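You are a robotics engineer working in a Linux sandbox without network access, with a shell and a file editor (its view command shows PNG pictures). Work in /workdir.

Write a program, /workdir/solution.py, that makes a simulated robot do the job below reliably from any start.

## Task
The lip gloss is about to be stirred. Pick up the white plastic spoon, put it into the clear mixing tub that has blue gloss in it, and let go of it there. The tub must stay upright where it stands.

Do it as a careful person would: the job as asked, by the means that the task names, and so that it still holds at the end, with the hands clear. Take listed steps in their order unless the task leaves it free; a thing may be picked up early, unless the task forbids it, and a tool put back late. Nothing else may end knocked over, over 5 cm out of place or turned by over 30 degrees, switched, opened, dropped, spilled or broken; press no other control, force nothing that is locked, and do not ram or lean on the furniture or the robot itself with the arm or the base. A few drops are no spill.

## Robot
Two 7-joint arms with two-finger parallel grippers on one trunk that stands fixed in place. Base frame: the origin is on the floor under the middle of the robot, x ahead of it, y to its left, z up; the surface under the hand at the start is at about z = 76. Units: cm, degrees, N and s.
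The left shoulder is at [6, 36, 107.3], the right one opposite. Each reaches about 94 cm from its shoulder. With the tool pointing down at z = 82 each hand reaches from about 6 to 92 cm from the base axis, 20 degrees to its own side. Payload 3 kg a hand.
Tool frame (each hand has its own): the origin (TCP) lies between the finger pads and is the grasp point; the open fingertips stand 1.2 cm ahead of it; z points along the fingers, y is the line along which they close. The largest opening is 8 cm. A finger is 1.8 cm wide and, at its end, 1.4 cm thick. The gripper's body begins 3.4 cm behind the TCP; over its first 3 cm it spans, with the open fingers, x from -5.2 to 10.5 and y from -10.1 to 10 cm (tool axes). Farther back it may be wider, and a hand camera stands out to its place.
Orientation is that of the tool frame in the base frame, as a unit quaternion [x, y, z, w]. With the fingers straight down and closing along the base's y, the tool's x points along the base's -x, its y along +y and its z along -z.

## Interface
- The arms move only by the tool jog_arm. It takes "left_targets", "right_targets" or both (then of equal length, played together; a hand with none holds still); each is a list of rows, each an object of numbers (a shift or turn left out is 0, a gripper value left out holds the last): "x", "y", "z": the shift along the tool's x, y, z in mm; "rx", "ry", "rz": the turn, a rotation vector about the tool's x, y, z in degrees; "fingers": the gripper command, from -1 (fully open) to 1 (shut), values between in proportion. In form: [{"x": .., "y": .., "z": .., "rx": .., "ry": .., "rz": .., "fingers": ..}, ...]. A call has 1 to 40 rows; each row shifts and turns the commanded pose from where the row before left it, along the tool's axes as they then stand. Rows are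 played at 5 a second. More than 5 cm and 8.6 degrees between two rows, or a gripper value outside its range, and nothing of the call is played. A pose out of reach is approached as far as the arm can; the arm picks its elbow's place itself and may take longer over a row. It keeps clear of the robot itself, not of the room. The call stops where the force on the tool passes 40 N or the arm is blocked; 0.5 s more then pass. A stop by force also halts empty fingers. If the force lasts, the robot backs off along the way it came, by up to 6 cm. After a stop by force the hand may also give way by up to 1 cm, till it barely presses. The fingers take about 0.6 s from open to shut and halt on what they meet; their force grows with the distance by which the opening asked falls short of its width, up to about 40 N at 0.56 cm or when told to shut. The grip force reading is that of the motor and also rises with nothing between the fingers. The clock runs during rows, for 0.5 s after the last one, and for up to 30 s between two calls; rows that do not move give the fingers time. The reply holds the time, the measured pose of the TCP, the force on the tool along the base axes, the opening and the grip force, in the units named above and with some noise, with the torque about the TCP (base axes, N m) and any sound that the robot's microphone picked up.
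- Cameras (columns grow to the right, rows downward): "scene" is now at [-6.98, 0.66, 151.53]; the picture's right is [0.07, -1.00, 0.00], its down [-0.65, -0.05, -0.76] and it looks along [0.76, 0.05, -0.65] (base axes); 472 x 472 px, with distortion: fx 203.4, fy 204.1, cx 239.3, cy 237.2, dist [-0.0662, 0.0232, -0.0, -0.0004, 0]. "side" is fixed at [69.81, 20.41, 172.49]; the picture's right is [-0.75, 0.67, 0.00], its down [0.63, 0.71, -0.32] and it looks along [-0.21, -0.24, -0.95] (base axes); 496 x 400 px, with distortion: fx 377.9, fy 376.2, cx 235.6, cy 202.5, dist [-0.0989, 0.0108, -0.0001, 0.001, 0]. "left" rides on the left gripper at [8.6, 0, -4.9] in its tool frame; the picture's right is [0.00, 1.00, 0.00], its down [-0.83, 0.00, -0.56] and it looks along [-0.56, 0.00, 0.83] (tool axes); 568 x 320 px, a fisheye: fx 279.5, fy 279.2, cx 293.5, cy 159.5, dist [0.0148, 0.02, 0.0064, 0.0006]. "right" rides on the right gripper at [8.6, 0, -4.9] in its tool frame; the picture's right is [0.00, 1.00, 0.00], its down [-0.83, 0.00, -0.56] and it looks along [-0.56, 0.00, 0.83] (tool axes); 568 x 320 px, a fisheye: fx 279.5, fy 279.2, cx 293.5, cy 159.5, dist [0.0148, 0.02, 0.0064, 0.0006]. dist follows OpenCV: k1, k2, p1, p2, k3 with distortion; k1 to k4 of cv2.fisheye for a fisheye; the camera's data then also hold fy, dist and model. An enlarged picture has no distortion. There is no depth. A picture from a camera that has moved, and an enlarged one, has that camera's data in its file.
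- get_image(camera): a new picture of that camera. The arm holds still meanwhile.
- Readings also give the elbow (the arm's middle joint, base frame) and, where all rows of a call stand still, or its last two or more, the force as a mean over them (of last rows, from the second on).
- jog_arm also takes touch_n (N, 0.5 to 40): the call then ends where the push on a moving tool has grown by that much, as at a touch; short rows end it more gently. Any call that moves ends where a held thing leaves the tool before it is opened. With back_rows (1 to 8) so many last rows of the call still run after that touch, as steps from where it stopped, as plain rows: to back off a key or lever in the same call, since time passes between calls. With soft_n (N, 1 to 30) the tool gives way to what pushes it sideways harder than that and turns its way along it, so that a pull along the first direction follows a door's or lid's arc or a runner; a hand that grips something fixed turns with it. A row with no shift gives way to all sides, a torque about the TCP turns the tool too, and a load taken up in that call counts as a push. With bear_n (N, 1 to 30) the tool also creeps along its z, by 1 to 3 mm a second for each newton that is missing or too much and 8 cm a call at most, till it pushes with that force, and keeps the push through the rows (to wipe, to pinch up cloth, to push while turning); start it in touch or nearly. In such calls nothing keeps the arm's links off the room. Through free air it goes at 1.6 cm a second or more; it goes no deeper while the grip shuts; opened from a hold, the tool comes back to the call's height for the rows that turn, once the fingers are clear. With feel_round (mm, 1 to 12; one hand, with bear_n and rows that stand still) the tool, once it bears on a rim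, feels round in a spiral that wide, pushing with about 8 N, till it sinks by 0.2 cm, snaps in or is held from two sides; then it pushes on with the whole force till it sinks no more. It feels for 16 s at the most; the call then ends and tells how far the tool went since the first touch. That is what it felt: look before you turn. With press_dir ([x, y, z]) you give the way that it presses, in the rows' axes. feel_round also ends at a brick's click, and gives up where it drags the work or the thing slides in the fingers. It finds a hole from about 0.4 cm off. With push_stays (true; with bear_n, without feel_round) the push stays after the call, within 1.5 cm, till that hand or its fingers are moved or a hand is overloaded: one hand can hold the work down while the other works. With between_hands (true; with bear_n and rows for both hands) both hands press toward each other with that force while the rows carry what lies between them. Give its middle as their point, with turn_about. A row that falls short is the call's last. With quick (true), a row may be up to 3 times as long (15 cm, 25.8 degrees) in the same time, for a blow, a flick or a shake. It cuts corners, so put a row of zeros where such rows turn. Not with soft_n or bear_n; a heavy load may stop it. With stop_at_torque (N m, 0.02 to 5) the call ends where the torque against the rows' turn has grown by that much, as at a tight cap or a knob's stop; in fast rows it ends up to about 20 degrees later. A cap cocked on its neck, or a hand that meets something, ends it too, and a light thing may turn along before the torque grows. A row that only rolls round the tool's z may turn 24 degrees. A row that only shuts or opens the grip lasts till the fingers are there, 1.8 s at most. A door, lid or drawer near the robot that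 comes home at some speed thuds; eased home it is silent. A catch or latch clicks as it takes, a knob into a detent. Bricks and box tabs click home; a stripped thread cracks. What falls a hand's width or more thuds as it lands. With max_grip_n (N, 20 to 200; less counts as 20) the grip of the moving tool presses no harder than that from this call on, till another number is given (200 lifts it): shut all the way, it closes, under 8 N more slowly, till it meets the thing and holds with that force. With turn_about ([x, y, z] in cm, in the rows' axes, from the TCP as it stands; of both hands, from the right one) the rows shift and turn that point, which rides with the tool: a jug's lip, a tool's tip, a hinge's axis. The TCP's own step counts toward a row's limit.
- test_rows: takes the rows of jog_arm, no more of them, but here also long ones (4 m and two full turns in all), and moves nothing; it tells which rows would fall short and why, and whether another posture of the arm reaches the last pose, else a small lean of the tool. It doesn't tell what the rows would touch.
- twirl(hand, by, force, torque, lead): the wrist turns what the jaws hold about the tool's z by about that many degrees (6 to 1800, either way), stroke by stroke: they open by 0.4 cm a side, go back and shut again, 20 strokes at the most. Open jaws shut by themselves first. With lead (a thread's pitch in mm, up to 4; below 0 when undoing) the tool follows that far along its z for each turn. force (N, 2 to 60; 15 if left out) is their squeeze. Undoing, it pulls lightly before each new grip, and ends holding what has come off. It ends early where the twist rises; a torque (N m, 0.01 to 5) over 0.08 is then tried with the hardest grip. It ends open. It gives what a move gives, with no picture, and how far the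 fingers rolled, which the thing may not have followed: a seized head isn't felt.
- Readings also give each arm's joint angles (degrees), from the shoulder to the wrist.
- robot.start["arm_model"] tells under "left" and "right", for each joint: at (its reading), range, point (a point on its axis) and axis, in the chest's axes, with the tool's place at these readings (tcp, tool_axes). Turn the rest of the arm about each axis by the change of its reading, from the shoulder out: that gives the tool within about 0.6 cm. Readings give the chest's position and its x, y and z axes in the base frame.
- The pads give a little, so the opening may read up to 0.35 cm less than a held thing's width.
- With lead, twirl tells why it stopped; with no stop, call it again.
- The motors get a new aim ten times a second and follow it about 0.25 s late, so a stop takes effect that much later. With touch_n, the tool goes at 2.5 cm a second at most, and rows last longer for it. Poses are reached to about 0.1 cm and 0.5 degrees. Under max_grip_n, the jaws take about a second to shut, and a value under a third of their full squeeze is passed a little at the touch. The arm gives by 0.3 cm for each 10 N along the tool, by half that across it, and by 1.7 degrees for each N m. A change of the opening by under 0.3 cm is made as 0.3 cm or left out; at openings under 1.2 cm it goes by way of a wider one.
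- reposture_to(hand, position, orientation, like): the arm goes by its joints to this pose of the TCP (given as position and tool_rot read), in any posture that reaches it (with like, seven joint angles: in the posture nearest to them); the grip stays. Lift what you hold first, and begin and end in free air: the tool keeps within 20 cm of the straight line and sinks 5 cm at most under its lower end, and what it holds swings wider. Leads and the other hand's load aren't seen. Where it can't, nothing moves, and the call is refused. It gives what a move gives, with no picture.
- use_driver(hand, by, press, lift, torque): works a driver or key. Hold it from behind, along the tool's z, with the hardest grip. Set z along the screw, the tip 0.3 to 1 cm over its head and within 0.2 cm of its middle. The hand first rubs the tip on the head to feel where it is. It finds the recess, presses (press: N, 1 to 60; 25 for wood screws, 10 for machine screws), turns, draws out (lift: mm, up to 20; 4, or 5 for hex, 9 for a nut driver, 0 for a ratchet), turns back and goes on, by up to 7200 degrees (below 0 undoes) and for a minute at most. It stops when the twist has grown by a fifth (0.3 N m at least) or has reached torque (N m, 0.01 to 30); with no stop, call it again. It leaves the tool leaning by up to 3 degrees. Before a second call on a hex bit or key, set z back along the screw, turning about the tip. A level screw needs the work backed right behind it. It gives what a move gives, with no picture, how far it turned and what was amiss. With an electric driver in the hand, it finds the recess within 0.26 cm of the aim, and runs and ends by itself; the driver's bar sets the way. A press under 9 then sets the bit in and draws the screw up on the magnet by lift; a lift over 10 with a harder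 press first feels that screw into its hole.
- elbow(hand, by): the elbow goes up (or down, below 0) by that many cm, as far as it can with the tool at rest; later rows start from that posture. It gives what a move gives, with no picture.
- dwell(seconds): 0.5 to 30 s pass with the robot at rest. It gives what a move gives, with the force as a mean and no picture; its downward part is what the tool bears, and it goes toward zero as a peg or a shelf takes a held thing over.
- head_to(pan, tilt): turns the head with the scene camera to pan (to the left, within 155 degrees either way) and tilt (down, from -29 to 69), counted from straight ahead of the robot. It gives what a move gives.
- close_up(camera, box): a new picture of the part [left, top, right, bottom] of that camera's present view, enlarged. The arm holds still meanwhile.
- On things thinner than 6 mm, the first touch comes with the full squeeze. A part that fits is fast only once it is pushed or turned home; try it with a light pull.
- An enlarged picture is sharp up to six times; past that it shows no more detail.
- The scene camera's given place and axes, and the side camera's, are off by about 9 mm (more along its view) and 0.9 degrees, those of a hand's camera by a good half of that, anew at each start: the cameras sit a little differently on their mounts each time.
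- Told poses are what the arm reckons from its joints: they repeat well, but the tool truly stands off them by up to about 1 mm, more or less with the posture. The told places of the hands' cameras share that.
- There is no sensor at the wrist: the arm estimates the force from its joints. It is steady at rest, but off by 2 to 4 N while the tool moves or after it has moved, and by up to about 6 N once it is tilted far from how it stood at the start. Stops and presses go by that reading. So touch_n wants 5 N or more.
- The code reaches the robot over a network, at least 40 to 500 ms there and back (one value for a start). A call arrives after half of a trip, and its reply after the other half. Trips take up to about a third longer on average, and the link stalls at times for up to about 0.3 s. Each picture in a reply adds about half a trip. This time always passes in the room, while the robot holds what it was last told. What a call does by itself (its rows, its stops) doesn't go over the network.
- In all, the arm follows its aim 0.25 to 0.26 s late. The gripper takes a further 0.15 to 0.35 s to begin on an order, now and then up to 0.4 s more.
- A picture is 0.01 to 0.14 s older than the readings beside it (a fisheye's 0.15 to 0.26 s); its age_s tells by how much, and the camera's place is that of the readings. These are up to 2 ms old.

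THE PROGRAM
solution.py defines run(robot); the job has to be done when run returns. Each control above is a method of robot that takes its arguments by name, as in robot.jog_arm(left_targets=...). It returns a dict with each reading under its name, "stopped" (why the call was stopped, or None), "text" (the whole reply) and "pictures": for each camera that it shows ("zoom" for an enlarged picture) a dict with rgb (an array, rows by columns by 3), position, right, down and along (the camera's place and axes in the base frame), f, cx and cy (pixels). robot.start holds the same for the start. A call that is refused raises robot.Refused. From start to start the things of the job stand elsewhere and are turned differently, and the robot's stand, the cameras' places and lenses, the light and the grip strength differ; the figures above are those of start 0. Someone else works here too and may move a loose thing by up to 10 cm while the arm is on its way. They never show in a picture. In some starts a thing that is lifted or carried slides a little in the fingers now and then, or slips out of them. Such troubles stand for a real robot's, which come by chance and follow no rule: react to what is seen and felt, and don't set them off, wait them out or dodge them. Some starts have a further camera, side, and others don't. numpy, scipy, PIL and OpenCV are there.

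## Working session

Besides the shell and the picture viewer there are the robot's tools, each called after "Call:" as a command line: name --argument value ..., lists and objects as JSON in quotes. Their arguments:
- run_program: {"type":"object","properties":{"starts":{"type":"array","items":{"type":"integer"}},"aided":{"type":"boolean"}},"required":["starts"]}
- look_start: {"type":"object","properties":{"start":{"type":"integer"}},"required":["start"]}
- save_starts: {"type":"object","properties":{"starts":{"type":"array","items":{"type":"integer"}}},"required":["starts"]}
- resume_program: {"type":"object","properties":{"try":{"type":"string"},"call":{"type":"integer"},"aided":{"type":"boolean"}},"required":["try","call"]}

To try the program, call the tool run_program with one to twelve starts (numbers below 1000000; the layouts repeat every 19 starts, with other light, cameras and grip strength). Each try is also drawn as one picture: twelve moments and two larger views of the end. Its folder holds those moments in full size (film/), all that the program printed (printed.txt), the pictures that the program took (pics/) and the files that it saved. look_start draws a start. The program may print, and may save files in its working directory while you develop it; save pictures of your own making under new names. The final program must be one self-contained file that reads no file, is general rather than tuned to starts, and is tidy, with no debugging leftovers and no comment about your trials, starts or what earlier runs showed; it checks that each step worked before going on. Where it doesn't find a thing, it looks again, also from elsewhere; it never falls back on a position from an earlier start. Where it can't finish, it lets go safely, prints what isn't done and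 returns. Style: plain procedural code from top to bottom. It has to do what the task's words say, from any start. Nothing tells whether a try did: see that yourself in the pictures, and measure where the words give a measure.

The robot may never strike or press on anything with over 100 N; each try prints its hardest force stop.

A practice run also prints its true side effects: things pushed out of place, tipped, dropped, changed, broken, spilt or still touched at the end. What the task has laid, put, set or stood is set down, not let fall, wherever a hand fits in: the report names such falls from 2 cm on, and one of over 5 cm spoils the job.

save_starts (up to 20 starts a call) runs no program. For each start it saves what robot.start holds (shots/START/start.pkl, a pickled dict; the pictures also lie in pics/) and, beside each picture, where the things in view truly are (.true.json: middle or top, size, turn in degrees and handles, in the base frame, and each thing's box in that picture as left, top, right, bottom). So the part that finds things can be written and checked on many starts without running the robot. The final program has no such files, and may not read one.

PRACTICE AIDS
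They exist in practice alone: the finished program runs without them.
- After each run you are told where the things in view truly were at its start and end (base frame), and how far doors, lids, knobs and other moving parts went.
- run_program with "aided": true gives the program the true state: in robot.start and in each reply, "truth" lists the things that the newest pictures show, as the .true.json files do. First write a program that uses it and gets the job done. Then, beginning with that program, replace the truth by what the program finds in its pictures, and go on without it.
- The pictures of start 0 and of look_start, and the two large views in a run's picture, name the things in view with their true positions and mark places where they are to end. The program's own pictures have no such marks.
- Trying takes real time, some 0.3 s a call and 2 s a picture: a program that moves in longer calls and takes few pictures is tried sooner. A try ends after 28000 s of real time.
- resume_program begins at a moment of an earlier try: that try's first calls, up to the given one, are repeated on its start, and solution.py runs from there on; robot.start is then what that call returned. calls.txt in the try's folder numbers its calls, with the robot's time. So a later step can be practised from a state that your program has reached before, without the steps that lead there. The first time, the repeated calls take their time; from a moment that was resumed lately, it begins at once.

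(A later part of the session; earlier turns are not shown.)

View /workdir/v/a.png

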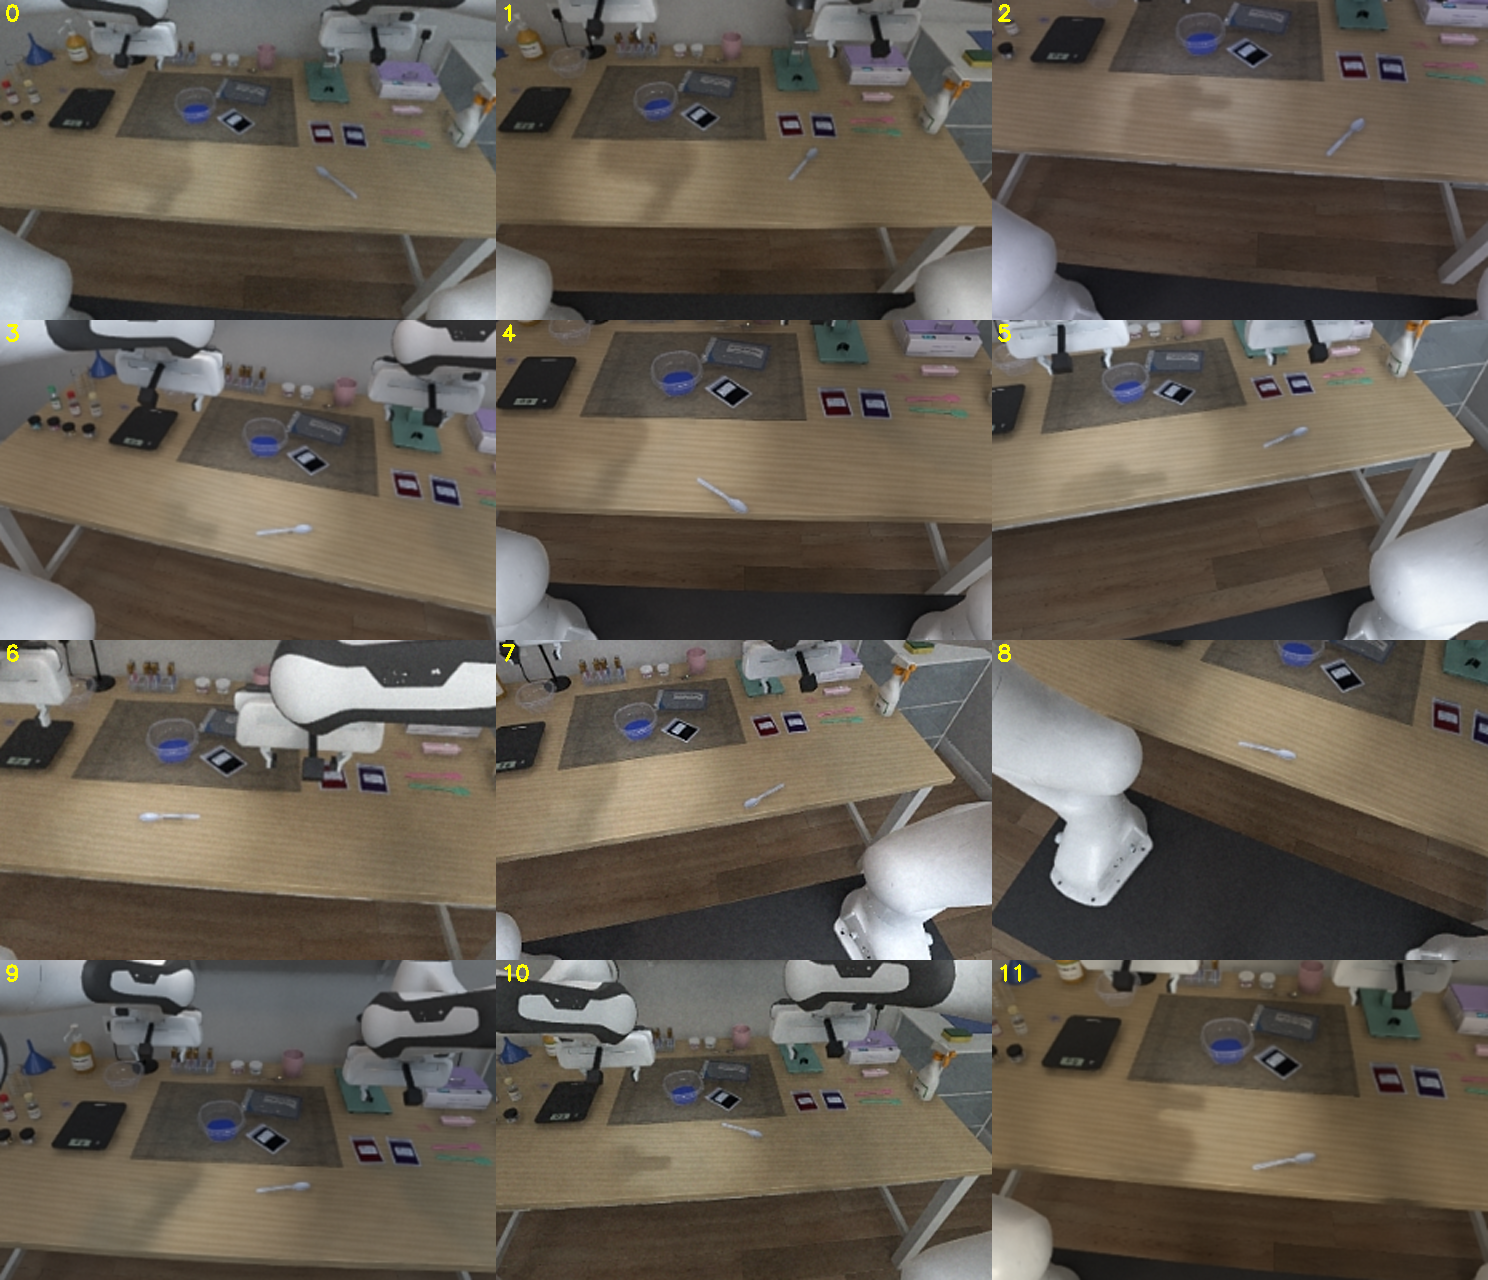

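View /workdir/v/b.png

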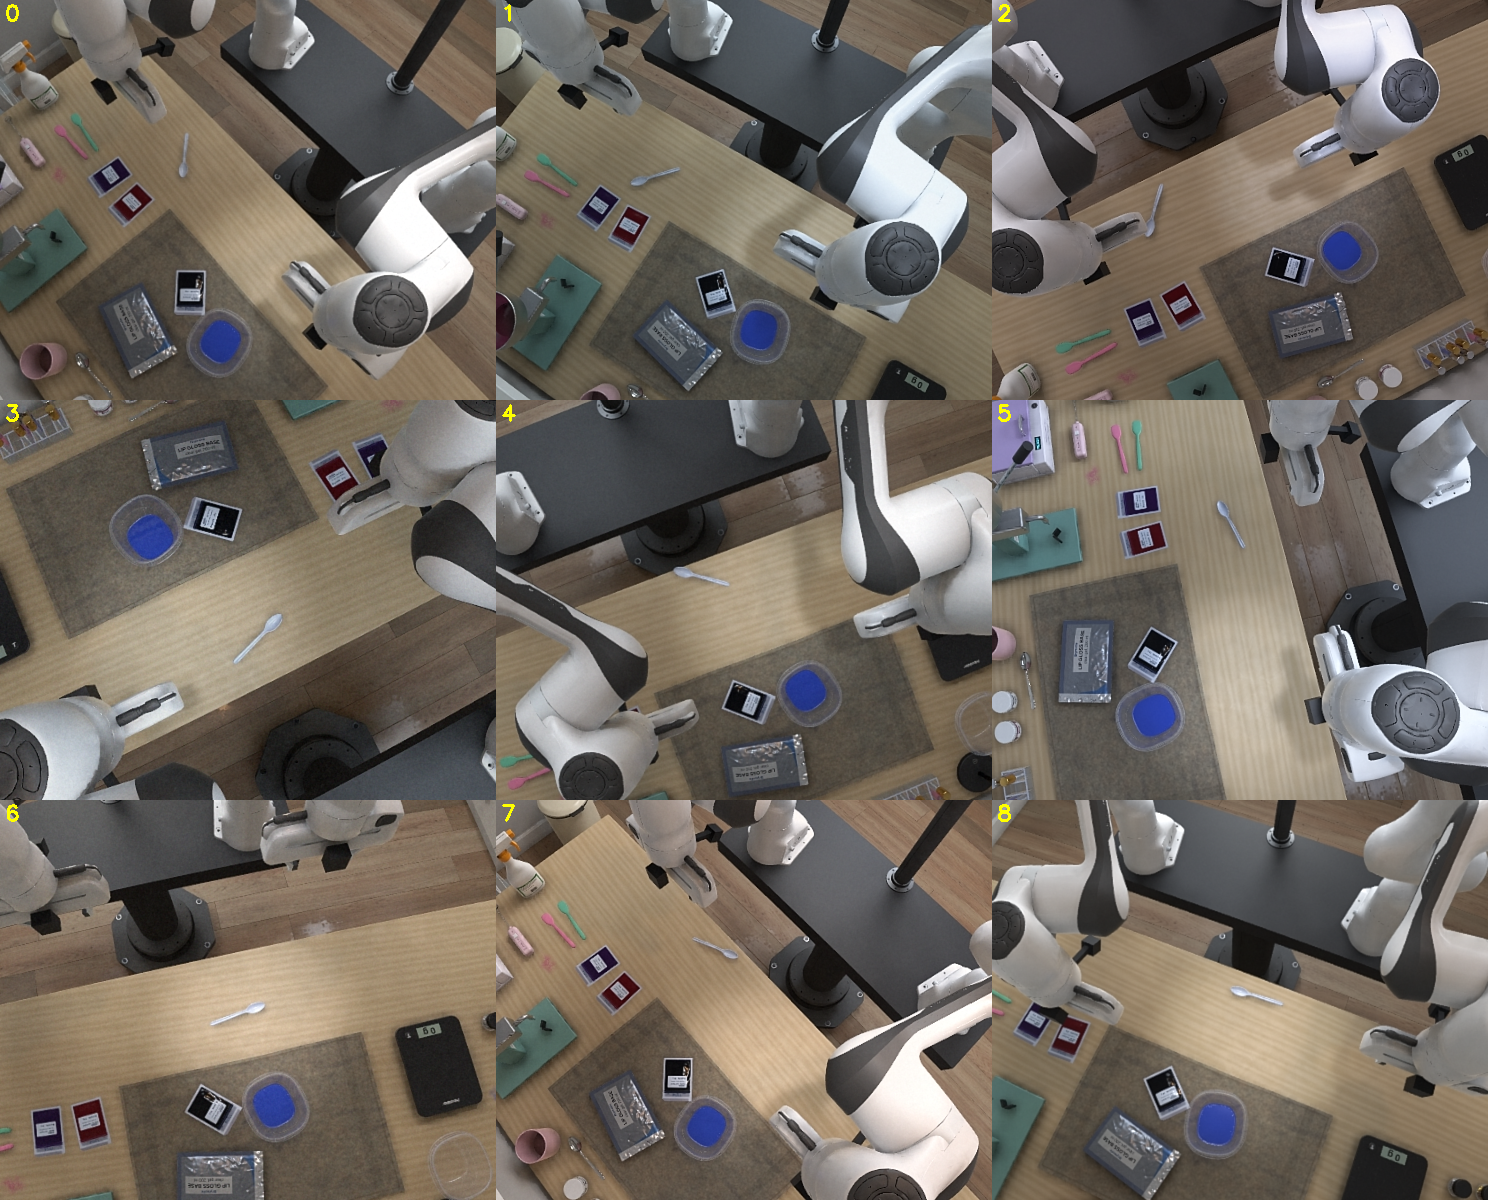

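View /workdir/v/c.png

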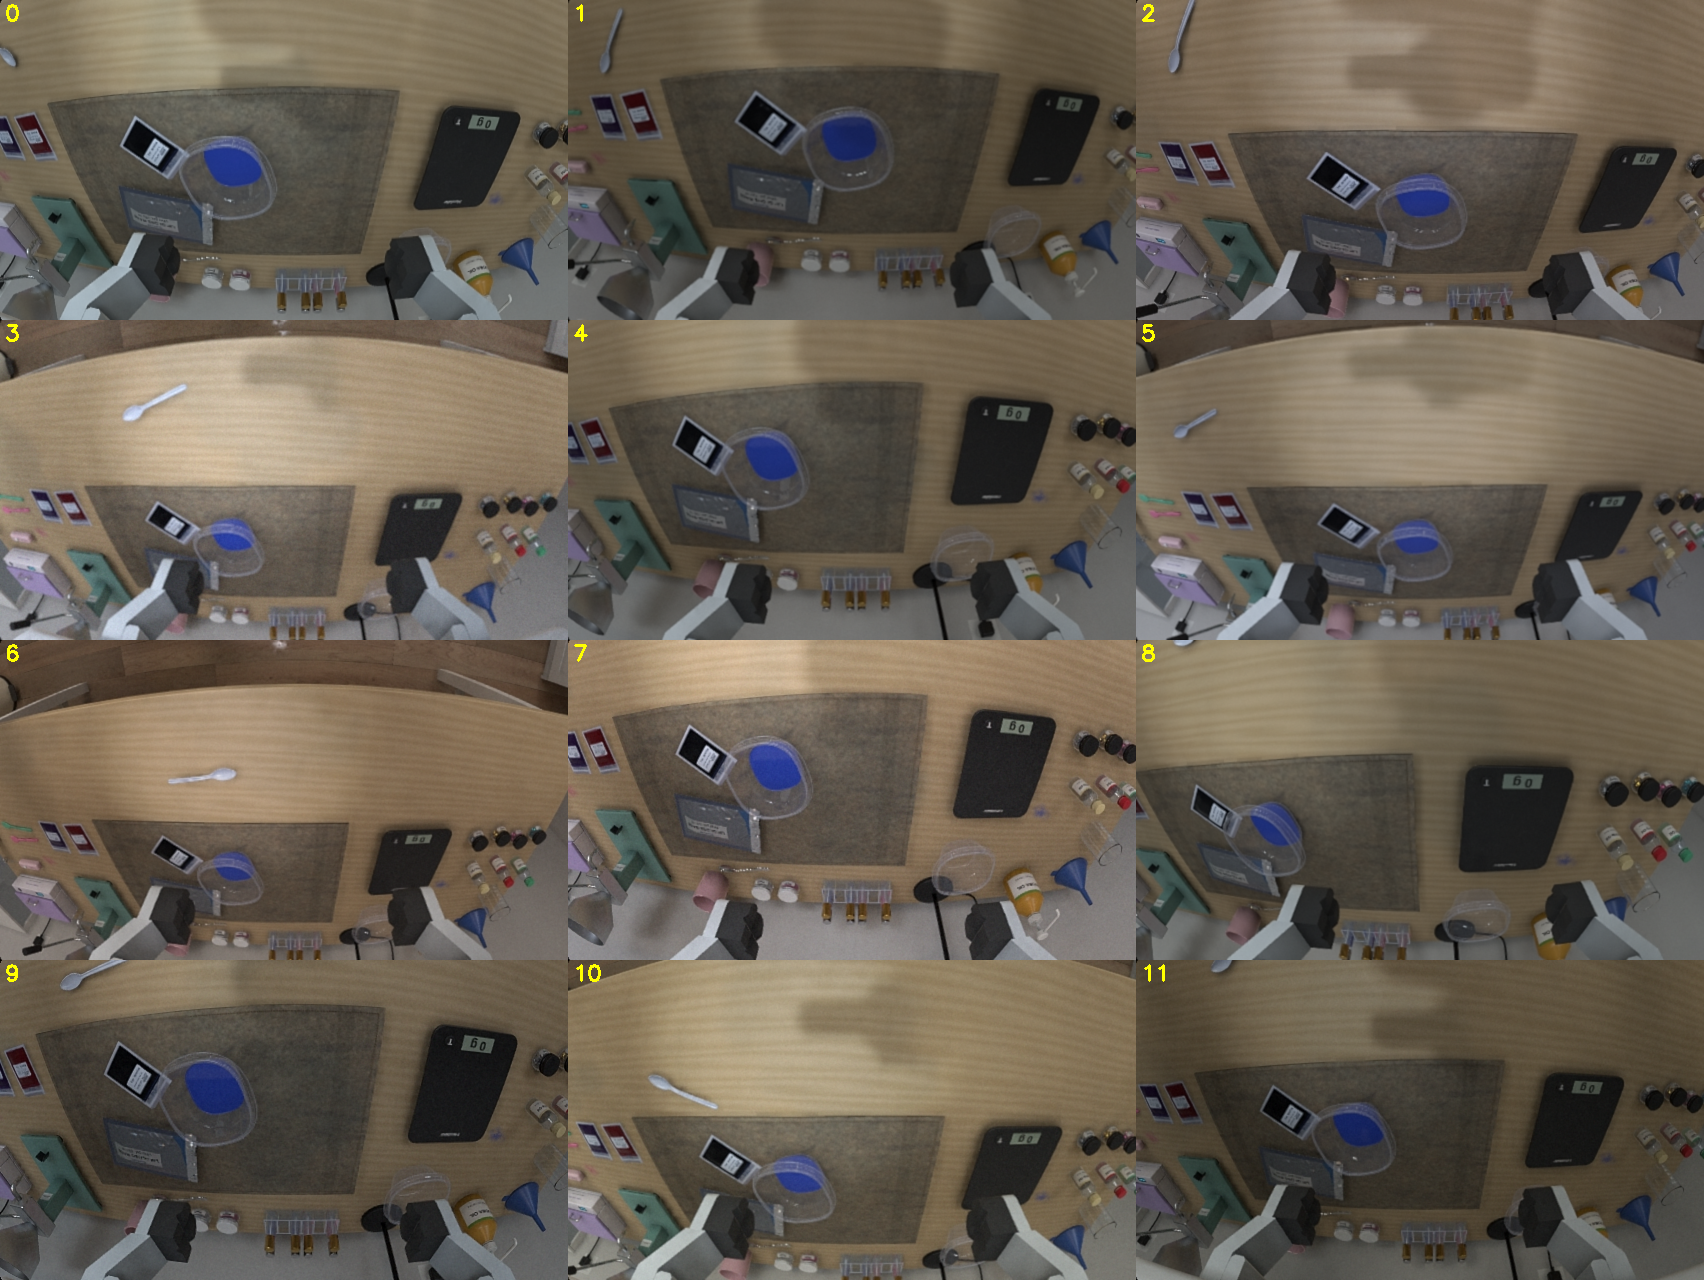

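```bash
cd /workdir; cat > lib0.py <<'E'
import numpy as np, cv2, pickle
from scipy.spatial.transform import Rotation as Rot, Slerp
S={}
def upd(r):
    S.update({k:v for k,v in r.items() if k!='pictures'}); return r
def pose(h):
    return np.array(S[h+'_position'],float), Rot.from_quat(S[h+'_tool_rot'])
def rows_to(p0,R0,p1,R1,step=4.0,turn=8.0):
    n=int(max(1,np.ceil(np.linalg.norm(p1-p0)/step),np.ceil(np.degrees((R0.inv()*R1).magnitude())/turn)))
    rv=(R0.inv()*R1).as_rotvec()/n; rows=[]; R=R0
    for i in range(n):
        d=R.inv().apply((p1-p0)/n)*10
        rows.append(dict(zip(['x','y','z','rx','ry','rz'],map(float,[*d,*np.degrees(rv)]))))
        R=R*Rot.from_rotvec(rv)
    return rows
def move(robot,h,p,R,fingers=None,step=4.0,**kw):
    p0,R0=pose(h); rows=rows_to(p0,R0,np.array(p,float),R,step)
    if fingers is not None: rows[0]['fingers']=fingers
    for i in range(0,len(rows),40):
        r=upd(robot.jog_arm(**{h+'_targets':rows[i:i+40]},**kw))
    p1,R1=pose(h)
    print('move',h,np.round(p,2),'err',np.round(p1-p,2),round(np.degrees((R1.inv()*R).magnitude()),2),r['stopped'],S[h+'_force'],S[h+'_joint angles'],S[h+'_opening'],list(r.get('pictures',{})),S['t'])
    return r
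def ori(yaw,pitch=0,roll=0):
    # yaw: heading of -x tool ; pitch>0: fingers point toward the heading
    return Rot.from_euler('z',yaw,degrees=True)*Rot.from_euler('y',-pitch,degrees=True)*Rot.from_euler('x',roll,degrees=True)*Rot.from_quat([0,1,0,0])
def proj(c,P):
    P=np.atleast_2d(P)-c['position']; X=P@np.array([c['right'],c['down'],c['along']]).T
    x,y=X[:,0]/X[:,2],X[:,1]/X[:,2]; d=c.get('dist')
    if d is not None and c.get('model')=='fisheye':
        r=np.hypot(X[:,0],X[:,1]); t=np.arctan2(r,X[:,2]); td=t*(1+d[0]*t**2+d[1]*t**4+d[2]*t**6+d[3]*t**8)
        x,y=X[:,0]/r*td,X[:,1]/r*td
    elif d is not None:
        r2=x*x+y*y; k=1+d[0]*r2+d[1]*r2*r2+d[4]*r2**3
        x,y=x*k+2*d[2]*x*y+d[3]*(r2+2*x*x),y*k+d[2]*(r2+2*y*y)+2*d[3]*x*y
    return np.stack([c['f']*x+c['cx'],c.get('fy',c['f'])*y+c['cy']],1)
def zoom(robot,cam,c,P,half):
    u,v=proj(c,P)[0]; H,W=c['rgb'].shape[:2]
    r=robot.close_up(camera=cam,box=[int(max(0,u-half)),int(max(0,v-half)),int(min(W,u+half)),int(min(H,v+half))])
    z=r['pictures']['zoom']; print('zoom',{k:(v if k!='rgb' else v.shape) for k,v in z.items()}, r['t'] if 't' in r else r.keys())
    return z
E
cat lib0.py > solution.py; cat >> solution.py <<'E'
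def run(robot):
    upd(robot.start)
    T={t['name']:t for t in robot.start['truth']} if isinstance(robot.start['truth'],list) else robot.start['truth']
    print(T)
    sp=np.array(T['plastic spoon']['centre']); tub=np.array(T['mixing tub']['centre']); yaw=T['plastic spoon']['yaw']
    P=robot.start['pictures']
    zoom(robot,'scene',P['scene'],sp,25)
    zoom(robot,'scene',P['scene'],tub,25)
    zoom(robot,'side',P['side'],tub,45)
    r=robot.get_image(camera='left'); print(r['text'])
    zoom(robot,'left',r['pictures']['left'],tub,70)
    # look at the spoon from the side with the right hand
    y=yaw+90
    h=np.array([np.cos(np.radians(y)),np.sin(np.radians(y)),0])
    r=move(robot,'right',sp-6*h+[0,0,8],ori(y)); print(r['text'])
    r=robot.get_image(camera='right')
    r=move(robot,'right',sp-9*h+[0,0,4],ori(y,10))
    r=robot.get_image(camera='right')
    zoom(robot,'right',r['pictures']['right'],sp,150)
    zoom(robot,'scene',P['scene'],pose('right')[0]+[0,0,5],45)
    r=move(robot,'right',sp+[0,0,12],ori(y))
    r=robot.get_image(camera='right')
    zoom(robot,'right',r['pictures']['right'],sp,150)
    zoom(robot,'scene',P['scene'],pose('right')[0]+[0,0,5],45)
    r=move(robot,'left',tub+[0,0,14],ori(0))
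    r=robot.get_image(camera='left')
    r=move(robot,'left',tub+[-13,0,6],ori(0,15))
    r=robot.get_image(camera='left')
    zoom(robot,'left',r['pictures']['left'],tub,150)
    print(robot.test_rows(left_targets=[dict(x=-300)]))
    print(robot.test_rows(left_targets=[dict(x=-30)]))
    print(robot.test_rows(left_targets=[dict(rz=170)]))
    print(robot.test_rows(left_targets=[dict(z=-100),dict(y=-600)]))
    print(robot.head_to(pan=0,tilt=45))
E
```

```text
(no output)
```

Call:
run_program --starts '[1]' --aided true

```text
start 1: the program ran to its end; ended at 17 s after 25 calls; force stops 0; side effects: none; picture: runs/002_start1/film.png
truly, at the start (base frame, cm): plastic spoon middle [50.1, -20.1, 76.2], turned -41.0 degrees; mixing tub middle [71.0, 25.0, 79.9], turned -76.0 degrees; pigment pouch middle [65.8, -28.8, 76.3], turned -93.0 degrees; blue pouch zip middle [71.7, 14.1, 76.8], turned to -0.0 degrees (shut 0.0, open 70.0); pigment pouch middle [68.9, 11.0, 76.8], turned -42.0 degrees; pigment pouch middle [66.1, -18.1, 76.3], turned -86.0 degrees; filler lever middle [88.9, -30.1, 97.9], turned to -0.0 degrees (shut 0.0, open 50.0); work towel middle [77.8, 20.0, 76.3], its own corners [[58.8, 50.1, 76.3], [58.8, -9.9, 76.3], [96.9, -10.0, 76.3], [96.8, 50.0, 76.3]], 100% lying open; purple pouch zip middle [70.0, -29.0, 76.3], turned to -0.0 degrees (shut 0.0, open 70.0); red pouch zip middle [70.2, -17.8, 76.3], turned to -0.0 degrees (shut 0.0, open 70.0)
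truly, at the end (base frame, cm): plastic spoon middle [50.1, -20.1, 76.2], turned -41.0 degrees; mixing tub middle [71.0, 25.0, 79.9], turned -76.0 degrees; pigment pouch middle [66.1, -18.1, 76.3], turned -86.0 degrees; blue pouch zip middle [71.7, 14.1, 76.8], turned to -0.0 degrees (shut 0.0, open 70.0); pigment pouch middle [68.9, 11.0, 76.8], turned -42.0 degrees; pigment pouch middle [65.8, -28.8, 76.3], turned -93.0 degrees; work towel middle [77.8, 20.0, 76.3], its own corners [[58.8, 50.1, 76.3], [58.8, -9.9, 76.3], [96.9, -10.0, 76.3], [96.8, 50.0, 76.3]], 100% lying open; red pouch zip middle [70.2, -17.8, 76.3], turned to -0.0 degrees (shut 0.0, open 70.0); purple pouch zip middle [70.0, -29.0, 76.3], turned to -0.0 degrees (shut 0.0, open 70.0); mini spatula middle [63.0, -45.7, 76.3], turned -95.0 degrees; foil pouch middle [84.5, 9.3, 77.6], turned -12.0 degrees; mini spatula middle [68.0, -45.7, 76.3], turned -86.0 degrees; kitchen scale tare button middle [62.4, 60.5, 77.9], slid to -0.0 (shut 0.0, open 0.2); filler lever middle [88.9, -30.1, 97.9], turned to -0.0 degrees (shut 0.0, open 50.0); battery hand mixer middle [78.5, -50.4, 77.3], turned -90.0 degrees; kitchen scale middle [71.0, 66.0, 76.9], turned -90.0 degrees
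truly, parts that move: blue pouch zip turns from 0 (shut) to 70 (open) degrees: -0 at the start, -0 to -0 on the way, -0 at the end; filler lever turns from 0 (shut) to 50 (open) degrees: -0 at the start, -0 to -0 on the way, -0 at the end; purple pouch zip turns from 0 (shut) to 70 (open) degrees: -0 at the start, -0 to -0 on the way, -0 at the end; red pouch zip turns from 0 (shut) to 70 (open) degrees: -0 at the start, -0 to -0 on the way, -0 at the end; mixer switch slides from 0 (shut) to 7 (open) mm: 0 at the start, 0 to 0 on the way, 0 at the end; alcohol spray trigger turns from 0 (shut) to 20 (open) degrees: -0 at the start, -0 to -0 on the way, -0 at the end; kitchen scale tare button slides from 0 (shut) to 2 (open) mm: -0 at the start, -0 to -0 on the way, -0 at the end
 25.0, 79.9], 'size': [14.0, 15.1, 6.8], 'yaw': -76.0, 'tilt': 0, 'foot_top_z': [76.5, 83.4]}, {'name': 'pigment pouch', 'centre': [66.1, -18.1, 76.3], 'size': [7.5, 0.6, 11.2], 'yaw': -86.0, 'tilt': 90, 'foot_top_z': [76.0, 76.6]}, {'name': 'blue pouch zip', 'centre': [71.7, 14.1, 76.8], 'handles': [[72.5, 15.0, 76.8]], 'moves': 'turns', 'axis': [0.74, -0.67, 0.0], 'pivot': [70.7, 13.0, 76.8], 'now': -0.0, 'shut_open': [0.0, 70.0]}, {'name': 'pigment pouch', 'centre': [68.9, 11.0, 76.8], 'size': [7.5, 0.6, 11.2], 'yaw': -42.0, 'tilt': 90, 'foot_top_z': [76.5, 77.1]}, {'name': 'pigment pouch', 'centre': [65.8, -28.8, 76.3], 'size': [7.5, 0.6, 11.2], 'yaw': -93.0, 'tilt': 90, 'foot_top_z': [76.0, 76.6]}, {'name': 'work towel', 'centre': [77.8, 20.0, 76.3], 'corners': [[96.9, -10.0, 76.3], [96.8, 50.0, 76.3], [58.8, 50.1, 76.3], [58.8, -9.9, 76.3]], 'top_z': 76.3, 'own_corners': [[58.8, 50.1, 76.3], [58.8, -9.9, 76.3], [96.9, -10.0, 76.3], [96.8, 50.0, 76.3]], 'lies_open': 1.0}, {'name': 'red pouch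 zip', 'centre': [70.2, -17.8, 76.3], 'handles': [[71.4, -17.8, 76.3]], 'moves': 'turns', 'axis': [0.07, -1.0, 0.0], 'pivot': [68.7, -17.9, 76.2], 'now': -0.0, 'shut_open': [0.0, 70.0]}, {'name': 'purple pouch zip', 'centre': [70.0, -29.0, 76.3], 'handles': [[71.1, -29.1, 76.3]], 'moves': 'turns', 'axis': [-0.05, -1.0, 0.0], 'pivot': [68.4, -28.9, 76.2], 'now': -0.0, 'shut_open': [0.0, 70.0]}, {'name': 'mini spatula', 'centre': [63.0, -45.7, 76.3], 'size': [15.8, 2.6, 0.6], 'yaw': -95.0, 'tilt': 0, 'foot_top_z': [76.0, 76.6]}, {'name': 'foil pouch', 'centre': [84.5, 9.3, 77.6], 'size': [12.5, 2.2, 19.5], 'yaw': -12.0, 'tilt': 90, 'foot_top_z': [76.5, 78.7]}, {'name': 'mini spatula', 'centre': [68.0, -45.7, 76.3], 'size': [15.8, 2.6, 0.6], 'yaw': -86.0, 'tilt': 0, 'foot_top_z': [76.0, 76.6]}, {'name': 'kitchen scale tare button', 'centre': [62.4, 60.5, 77.9], 'handles': [[62.4, 60.5, 78.1]], 'moves': 'slides', 'axis': [0.0, 0.0, -1.0], 'now': -0.0, 'shut_open': [0.0, 0.2]}, {'name': 'filler lever', 'centre': [88.9, -30.1, 97.9], 'handles': [[83.5, -31.2, 102.8]], 'moves': 'turns', 'axis': [0.0, -1.0, 0.0], 'pivot': [97.0, -27.2, 90.5], 'now': -0.0, 'shut_open': [0.0, 50.0]}, {'name': 'battery hand mixer', 'centre': [78.5, -50.4, 77.3], 'size': [11.2, 3.0, 2.6], 'yaw': -90.0, 'tilt': 0, 'foot_top_z': [76.0, 78.6]}, {'name': 'kitchen scale', 'centre': [71.0, 66.0, 76.9], 'size': [17.0, 22.0, 1.8], 'yaw': -90.0, 'tilt': 0, 'foot_top_z': [76.0, 77.8]}], 'pictures': {}}
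```

```bash
cd /workdir; ls runs/002_start1 runs/002_start1/*/; cut -c1-900 runs/002_start1/printed.txt; cat runs/002_start1/calls.txt | cut -c1-200
```

```text
runs/002_start1:
calls.txt
film
film.png
pics
printed.txt
solution.py

runs/002_start1/film/:
00_0s.png
01_0s.png
02_6s.png
03_6s.png
04_6s.png
05_11s.png
06_11s.png
07_17s.png
08_17s.png
09_17s.png
10_17s.png
11_17s.png

runs/002_start1/pics/:
000_left.json
000_left.png
000_right.json
000_right.png
000_scene.json
000_scene.png
000_side.json
000_side.png
001_zoom.json
001_zoom.png
002_zoom.json
002_zoom.png
003_zoom.json
003_zoom.png
004_left.json
004_left.png
005_zoom.json
005_zoom.png
007_right.json
007_right.png
010_right.json
010_right.png
011_zoom.json
011_zoom.png
012_zoom.json
012_zoom.png
014_right.json
014_right.png
015_zoom.json
015_zoom.png
016_zoom.json
016_zoom.png
019_left.json
019_left.png
021_left.json
021_left.png
022_zoom.json
022_zoom.png
{'plastic spoon': {'name': 'plastic spoon', 'centre': [50.1, -20.1, 76.2], 'size': [14.2, 2.4, 1.2], 'yaw': -41.0, 'tilt': 4, 'foot_top_z': [75.1, 77.3]}, 'mixing tub': {'name': 'mixing tub', 'centre': [71.0, 25.0, 79.9], 'size': [14.0, 15.1, 6.8], 'yaw': -76.0, 'tilt': 0, 'foot_top_z': [76.5, 83.4]}, 'pigment pouch': {'name': 'pigment pouch', 'centre': [66.1, -18.1, 76.3], 'size': [7.5, 0.6, 11.2], 'yaw': -86.0, 'tilt': 90, 'foot_top_z': [76.0, 76.6]}, 'blue pouch zip': {'name': 'blue pouch zip', 'centre': [71.7, 14.1, 76.8], 'handles': [[72.5, 15.0, 76.8]], 'moves': 'turns', 'axis': [0.74, -0.67, 0.0], 'pivot': [70.7, 13.0, 76.8], 'now': -0.0, 'shut_open': [0.0, 70.0]}, 'filler lever': {'name': 'filler lever', 'centre': [88.9, -30.1, 97.9], 'handles': [[83.5, -31.2, 102.8]], 'moves': 'turns', 'axis': [0.0, -1.0, 0.0], 'pivot': [97.0, -27.2, 90.5], 'now': -0.0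, 'shut_open': [0.0, 50.0]}
zoom {'position': array([-7.1800e+00, -5.0000e-02,  1.5112e+02]), 'right': array([-0.0055, -1.    ,  0.    ]), 'down': array([-0.6824,  0.0037, -0.731 ]), 'along': array([ 0.731 , -0.004 , -0.6824]), 'f': 1887.9, 'cx': -164.5, 'cy': -79.9, 'age_s': 0.091, 'rgb': (472, 472, 3)} dict_keys(['stopped', 'text', '9.28 times; it has an f, cx and cy of its own', 'truth', 'pictures'])
zoom {'position': array([-7.1800e+00, -5.0000e-02,  1.5112e+02]), 'right': array([-0.0055, -1.    ,  0.    ]), 'down': array([-0.6824,  0.0037, -0.731 ]), 'along': array([ 0.731 , -0.004 , -0.6824]), 'f': 1894.2, 'cx': 698.4, 'cy': 265.9, 'age_s': 0.084, 'rgb': (472, 472, 3)} dict_keys(['stopped', 'text', '9.31 times; it has an f, cx and cy of its own', 'truth', 'pictures'])
zoom {'position': array([ 67.92,  14.35, 175.86]), 'right': array([-0.5112,  0.8595,  0.    ]), 'down': array([ 0.8328,  0.4954, -0.2469]), 'along': array([-0.2122, -0.1262, -0.969 ]), 'f': 1579.3, 'cx': 118.1, 'cy': -352.4, 'age_s': 0.088, 'rgb': (394, 496, 3)} dict_keys(['stopped', 'text', '4.18 times; it has an f, cx and cy of its own', 'truth', 'pictures'])
taken
zoom {'position': array([ 48.2 ,  26.49, 118.64]), 'right': array([-1.1e-03,  1.0e+00, -5.0e-04]), 'down': array([0.8264, 0.0012, 0.5631]), 'along': array([ 5.631e-01,  2.000e-04, -8.264e-01]), 'f': 1073.8, 'cx': 324.1, 'cy': 361.8, 'age_s': 0.171, 'rgb': (568, 568, 3)} dict_keys(['stopped', 'text', '3.84 times; it has an f, cx and cy of its own', 'truth', 'pictures'])
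move right [ 46.16 -24.63  84.2 ] err [ 0.02  0.08 -0.05] 0.12 None [0.7, 0.4, 0.7] [13.0, 6.3, 2.7, 152.9, -1.2, 20.8, -32.3] 8.0 [] 4.0
t: 4.0
left_position: [56.78, 26.52, 113.83]
left_tool_rot: [0.0, 1.0, 0.0, 0.001]
left_force: [0.3, -1.4, -0.2]
left_ft_torque: [0.1, 0.04, -0.04]
left_opening: 8.0
left_gripper_force: 0.0
left_joint angles: [6.0, -7.7, 4.4, 117.5, 0.6, 70.2, 10.1]
left_elbow: [9.8, 34.98, 139.69]
right_position: [46.18, -24.55, 84.15]
right_tool_rot: [-0.415, 0.91, -0.001, 0.0]
right_force: [0.7, 0.4, 0.7]
right_ft_torque: [-0.2, 0.02, 0.03]
right_opening: 8.0
right_gripper_force: 0.1
right_joint angles: [13.0, 6.3, 2.7, 152.9, -1.2, 20.8, -32.3]
right_elbow: [17.29, -33.0, 137.8]
right joints allow a turn about the tool's z of: [160.0, -180.0]
chest position: [-0.0, 0.01, 107.32]
chest axes: [[1.0, 0.0, 0.0002], [0.0, 1.0, 0.0], [-0.0002, 0.0, 1.0]]
head pan, tilt: [-0.3, 43.0]
move right [ 44.2  -26.89  80.2 ] err [-0.02 -0.14 -0.01] 0.34 None [1.6, 0.7, 0.6] [-7.3, 12.8, 23.7, 159.2, 29.8, 1.0, -63.4] 8.0 [] 5.7
zoom {'position': array([ 38.08, -34.12,  83.56]), 'right': array([-0.7582,  0.652 ,  0.0028]), 'down': array([0.4703, 0.544 , 0.6949]), 'along': array([ 0.4516,  0.5282, -0.7191]), 'f': 426.7, 'cx': 284.9, 'cy': 158.2, 'age_s': 0.251, 'rgb': (568, 568, 3)} dict_keys(['stopped', 'text', '1.53 times; it has an f, cx and cy of its own', 'truth', 'pictures'])
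zoom {'position': array([-7.1800e+00, -5.0000e-02,  1.5112e+02]), 'right': array([-0.0055, -1.    ,  0.    ]), 'down': array([-0.6824,  0.0037, -0.731 ]), 'along': array([ 0.731 , -0.004 , -0.6824]), 'f': 1033.5, 'cx': -100.5, 'cy': 70.3, 'age_s': 0.088, 'rgb': (472, 472, 3)} dict_keys(['stopped', 'text', '5.08 times; it has an f, cx and cy of its own', 'truth', 'pictures'])
move right [ 50.1 -20.1  88.2] err [-0.03  0.05  0.  ] 0.28 None [1.4, -0.3, -1.3] [17.5, 6.0, 2.3, 143.6, -0.5, 30.2, -28.6] 8.0 [] 8.3
zoom {'position': array([ 44.39, -26.64,  93.12]), 'right': array([-0.7527,  0.6583, -0.0019]), 'down': array([0.543 , 0.6224, 0.5637]), 'along': array([ 0.3722,  0.4232, -0.826 ]), 'f': 427.5, 'cx': 284.9, 'cy': 332.6, 'age_s': 0.24, 'rgb': (568, 568, 3)} dict_keys(['stopped', 'text', '1.53 times; it has an f, cx and cy of its own', 'truth', 'pictures'])
zoom {'position': array([-7.1800e+00, -5.0000e-02,  1.5112e+02]), 'right': array([-0.0055, -1.    ,  0.    ]), 'down': array([-0.6824,  0.0037, -0.731 ]), 'along': array([ 0.731 , -0.004 , -0.6824]), 'f': 1046.9, 'cx': -19.3, 'cy': 194.9, 'age_s': 0.067, 'rgb': (472, 472, 3)} dict_keys(['stopped', 'text', '5.15 times; it has an f, cx and cy of its own', 'truth', 'pictures'])
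move left [71.  25.  93.9] err [-0.02 -0.02  0.11] 0.0 None [1.2, -0.9, 1.0] [6.3, 27.2, 3.8, 100.6, -2.2, 52.4, 10.9] 8.0 [] 11.5
move left [58.  25.  85.9] err [ 0.07  0.02 -0.12] 0.26 None [0.4, -0.5, -0.5] [13.1, 15.8, -2.3, 140.4, -12.9, 9.2, 23.6] 8.0 [] 14.1
zoom {'position': array([48.5 , 24.95, 88.24]), 'right': array([-0.0035,  1.    , -0.0044]), 'down': array([0.6516, 0.0056, 0.7585]), 'along': array([ 7.585e-01, -2.000e-04, -6.516e-01]), 'f': 426.7, 'cx': 284.9, 'cy': 174.6, 'age_s': 0.168, 'rgb': (568, 568, 3)} dict_keys(['stopped', 'text', '1.53 times; it has an f, cx and cy of its own', 'truth', 'pictures'])
{'stopped': None, 'text': 'every row is in reach', 'every row is in reach': '', 'truth': [{'name': 'plastic spoon', 'centre': [50.1, -20.1, 76.2], 'size': [14.2, 2.4, 1.2], 'yaw': -41.0, 'tilt': 4, 'foot_top_z': [75.1, 77.3]}, {'name': 'mixing tub', 'centre': [71.0, 25.0, 79.9], 'size': [14.0, 15.1, 6.8], 'yaw': -76.0, 'tilt': 0, 'foot_top_z': [76.5, 83.4]}, {'name': 'pigment pouch', 'centre': [66.1, -18.1, 76.3], 'size': [7.5, 0.6, 11.2], 'yaw': -86.0, 'tilt': 90, 'foot_top_z': [76.0, 76.6]}, {'name': 'blue pouch zip', 'centre': [71.7, 14.1, 76.8], 'handles': [[72.5, 15.0, 76.8]], 'moves': 'turns', 'axis': [0.74, -0.67, 0.0], 'pivot': [70.7, 13.0, 76.8], 'now': -0.0, 'shut_open': [0.0, 70.0]}, {'name': 'pigment pouch', 'centre': [68.9, 11.0, 76.8], 'size': [7.5, 0.6, 11.2], 'yaw': -42.0, 'tilt': 90, 'foot_top_z': [76.5, 77.1]}, {'name': 'pigment pouch', 'centre': [65.8, -28.8, 76.3], 's
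{'stopped': None, 'text': 'every row is in reach', 'every row is in reach': '', 'truth': [{'name': 'plastic spoon', 'centre': [50.1, -20.1, 76.2], 'size': [14.2, 2.4, 1.2], 'yaw': -41.0, 'tilt': 4, 'foot_top_z': [75.1, 77.3]}, {'name': 'mixing tub', 'centre': [71.0, 25.0, 79.9], 'size': [14.0, 15.1, 6.8], 'yaw': -76.0, 'tilt': 0, 'foot_top_z': [76.5, 83.4]}, {'name': 'pigment pouch', 'centre': [66.1, -18.1, 76.3], 'size': [7.5, 0.6, 11.2], 'yaw': -86.0, 'tilt': 90, 'foot_top_z': [76.0, 76.6]}, {'name': 'blue pouch zip', 'centre': [71.7, 14.1, 76.8], 'handles': [[72.5, 15.0, 76.8]], 'moves': 'turns', 'axis': [0.74, -0.67, 0.0], 'pivot': [70.7, 13.0, 76.8], 'now': -0.0, 'shut_open': [0.0, 70.0]}, {'name': 'pigment pouch', 'centre': [68.9, 11.0, 76.8], 'size': [7.5, 0.6, 11.2], 'yaw': -42.0, 'tilt': 90, 'foot_top_z': [76.5, 77.1]}, {'name': 'pigment pouch', 'centre': [65.8, -28.8, 76.3], 's
{'stopped': None, 'text': 'every row is in reach', 'every row is in reach': '', 'truth': [{'name': 'plastic spoon', 'centre': [50.1, -20.1, 76.2], 'size': [14.2, 2.4, 1.2], 'yaw': -41.0, 'tilt': 4, 'foot_top_z': [75.1, 77.3]}, {'name': 'mixing tub', 'centre': [71.0, 25.0, 79.9], 'size': [14.0, 15.1, 6.8], 'yaw': -76.0, 'tilt': 0, 'foot_top_z': [76.5, 83.4]}, {'name': 'pigment pouch', 'centre': [66.1, -18.1, 76.3], 'size': [7.5, 0.6, 11.2], 'yaw': -86.0, 'tilt': 90, 'foot_top_z': [76.0, 76.6]}, {'name': 'blue pouch zip', 'centre': [71.7, 14.1, 76.8], 'handles': [[72.5, 15.0, 76.8]], 'moves': 'turns', 'axis': [0.74, -0.67, 0.0], 'pivot': [70.7, 13.0, 76.8], 'now': -0.0, 'shut_open': [0.0, 70.0]}, {'name': 'pigment pouch', 'centre': [68.9, 11.0, 76.8], 'size': [7.5, 0.6, 11.2], 'yaw': -42.0, 'tilt': 90, 'foot_top_z': [76.5, 77.1]}, {'name': 'pigment pouch', 'centre': [65.8, -28.8, 76.3], 's
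{'stopped': None, 'text': 'left hand would fall short: row 2 (row 2: the arm would meet the other arm; short by 29.4 cm and 0.0 degrees; no clear posture reaches the last pose from here)', 'left hand would fall short': 'row 2 (row 2: the arm would meet the other arm; short by 29.4 cm and 0.0 degrees; no clear posture reaches the last pose from here)', 'truth': [{'name': 'plastic spoon', 'centre': [50.1, -20.1, 76.2], 'size': [14.2, 2.4, 1.2], 'yaw': -41.0, 'tilt': 4, 'foot_top_z': [75.1, 77.3]}, {'name': 'mixing tub', 'centre': [71.0, 25.0, 79.9], 'size': [14.0, 15.1, 6.8], 'yaw': -76.0, 'tilt': 0, 'foot_top_z': [76.5, 83.4]}, {'name': 'pigment pouch', 'centre': [66.1, -18.1, 76.3], 'size': [7.5, 0.6, 11.2], 'yaw': -86.0, 'tilt': 90, 'foot_top_z': [76.0, 76.6]}, {'name': 'blue pouch zip', 'centre': [71.7, 14.1, 76.8], 'handles': [[72.5, 15.0, 76.8]], 'moves': 'turns', 'axis': [0.74, -0.6
{'stopped': None, 'text': 't: 17.0\nleft_position: [58.09, 25.02, 85.8]\nleft_tool_rot: [-0.002, 0.991, -0.001, 0.131]\nleft_force: [0.4, -0.5, -0.6]\nleft_ft_torque: [-0.08, -0.25, 0.08]\nleft_opening: 8.0\nleft_gripper_force: 0.1\nleft_joint angles: [13.1, 15.8, -2.3, 140.4, -12.9, 9.2, 23.6]\nleft_elbow: [22.19, 32.61, 135.5]\nright_position: [50.06, -20.05, 88.21]\nright_tool_rot: [-0.412, 0.911, -0.001, 0.001]\nright_force: [1.4, 0.0, 0.2]\nright_ft_torque: [0.04, 0.02, 0.0]\nright_opening: 8.0\nright_gripper_force: 0.0\nright_joint angles: [17.5, 6.0, 2.3, 143.7, -0.5, 30.2, -28.5]\nright_elbow: [16.9, -32.21, 137.88]\nchest position: [0.02, 0.01, 107.32]\nchest axes: [[1.0, 0.0, 0.0], [0.0, 1.0, 0.0], [0.0, 0.0, 1.0]]\nhead pan, tilt: [-0.1, 45.0]', 't': 17.0, 'left_position': [58.09, 25.02, 85.8], 'left_tool_rot': [-0.002, 0.991, -0.001, 0.131], 'left_force': [0.4, -0.5, -0.6], '
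1 0.1 s close_up
2 0.5 s close_up
3 0.9 s close_up
4 1.2 s get_image
5 1.6 s close_up
6 4.0 s jog_arm
7 4.2 s get_image
8 5.7 s jog_arm
9 5.9 s get_image
10 6.2 s close_up
11 6.6 s close_up
12 8.3 s jog_arm
13 8.6 s get_image
14 8.9 s close_up
15 9.2 s close_up
16 11.5 s jog_arm
17 11.7 s get_image
18 14.1 s jog_arm
19 14.4 s get_image
20 14.7 s close_up
21 15.0 s test_rows
22 15.3 s test_rows
23 15.5 s test_rows
24 15.7 s test_rows
25 17.0 s head_to
```

View /workdir/runs/002_start1/film.png

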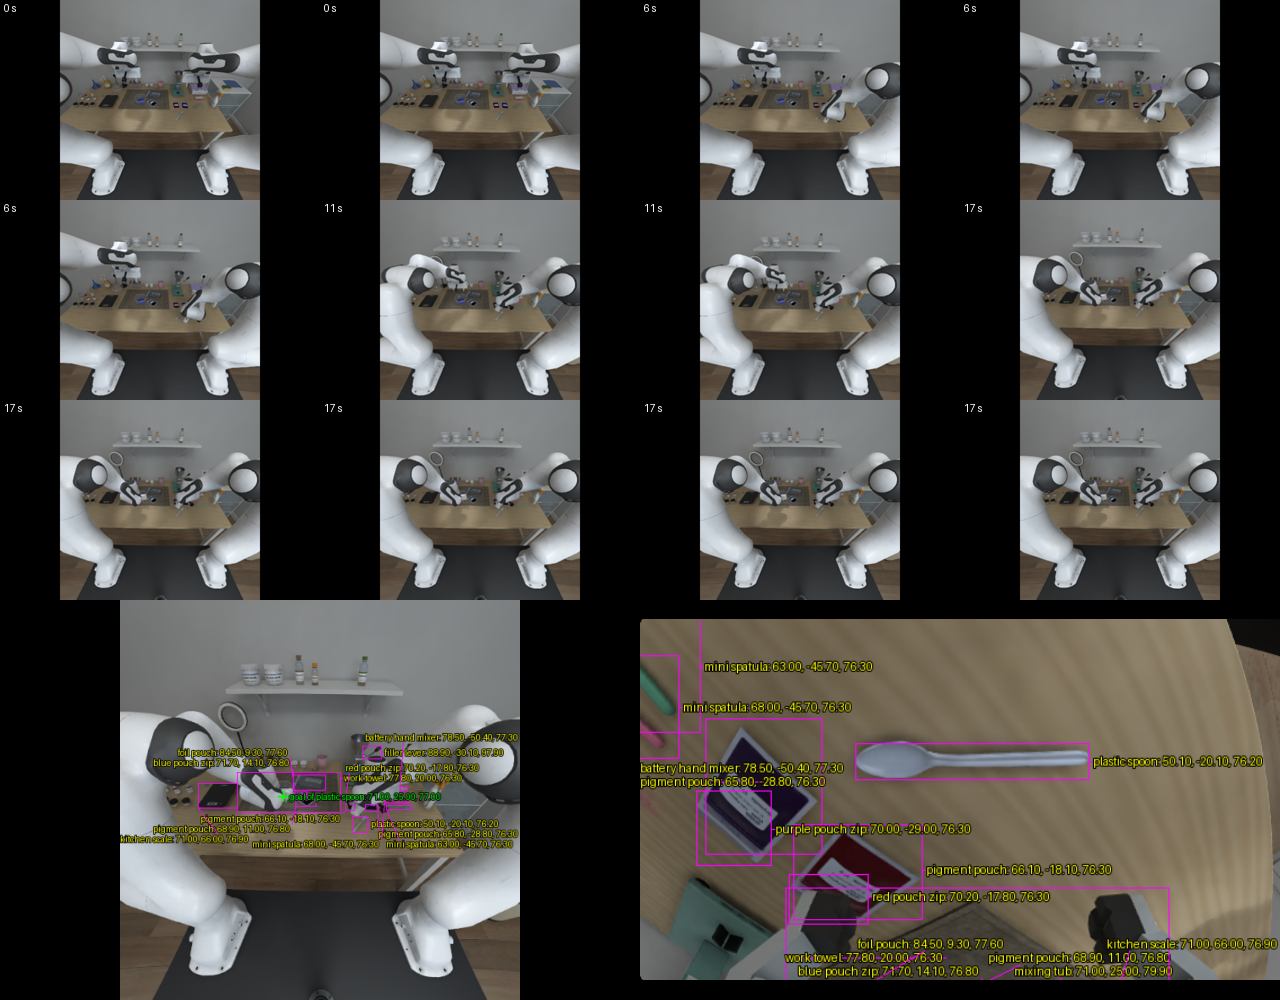

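```bash
cd /workdir; cat > tile.py <<'E'
import sys,cv2,numpy as np
out,n=sys.argv[1],int(sys.argv[2]); ims=[]
for f in sys.argv[3:]:
    a=cv2.imread(f); cv2.putText(a,'/'.join(f.split('/')[-3::2])[:-4],(4,14),0,0.45,(0,255,255),1); ims.append(a)
rows=[]
for k in range(0,len(ims),n):
    r=ims[k:k+n]; h=max(a.shape[0] for a in r)
    rows.append(np.hstack([np.pad(a,((0,h-a.shape[0]),(0,2),(0,0))) for a in r]))
w=max(r.shape[1] for r in rows)
cv2.imwrite(out,np.vstack([np.pad(r,((0,2),(0,w-r.shape[1]),(0,0))) for r in rows]))
E
P=runs/002_start1/pics; python3 tile.py v/a.png 3 $P/00[1235]_zoom.png $P/01[1256]_zoom.png $P/022_zoom.png;  python3 tile.py v/b.png 2 $P/007_right.png $P/010_right.png $P/014_right.png $P/019_left.png $P/021_left.png
```

```text
(no output)
```

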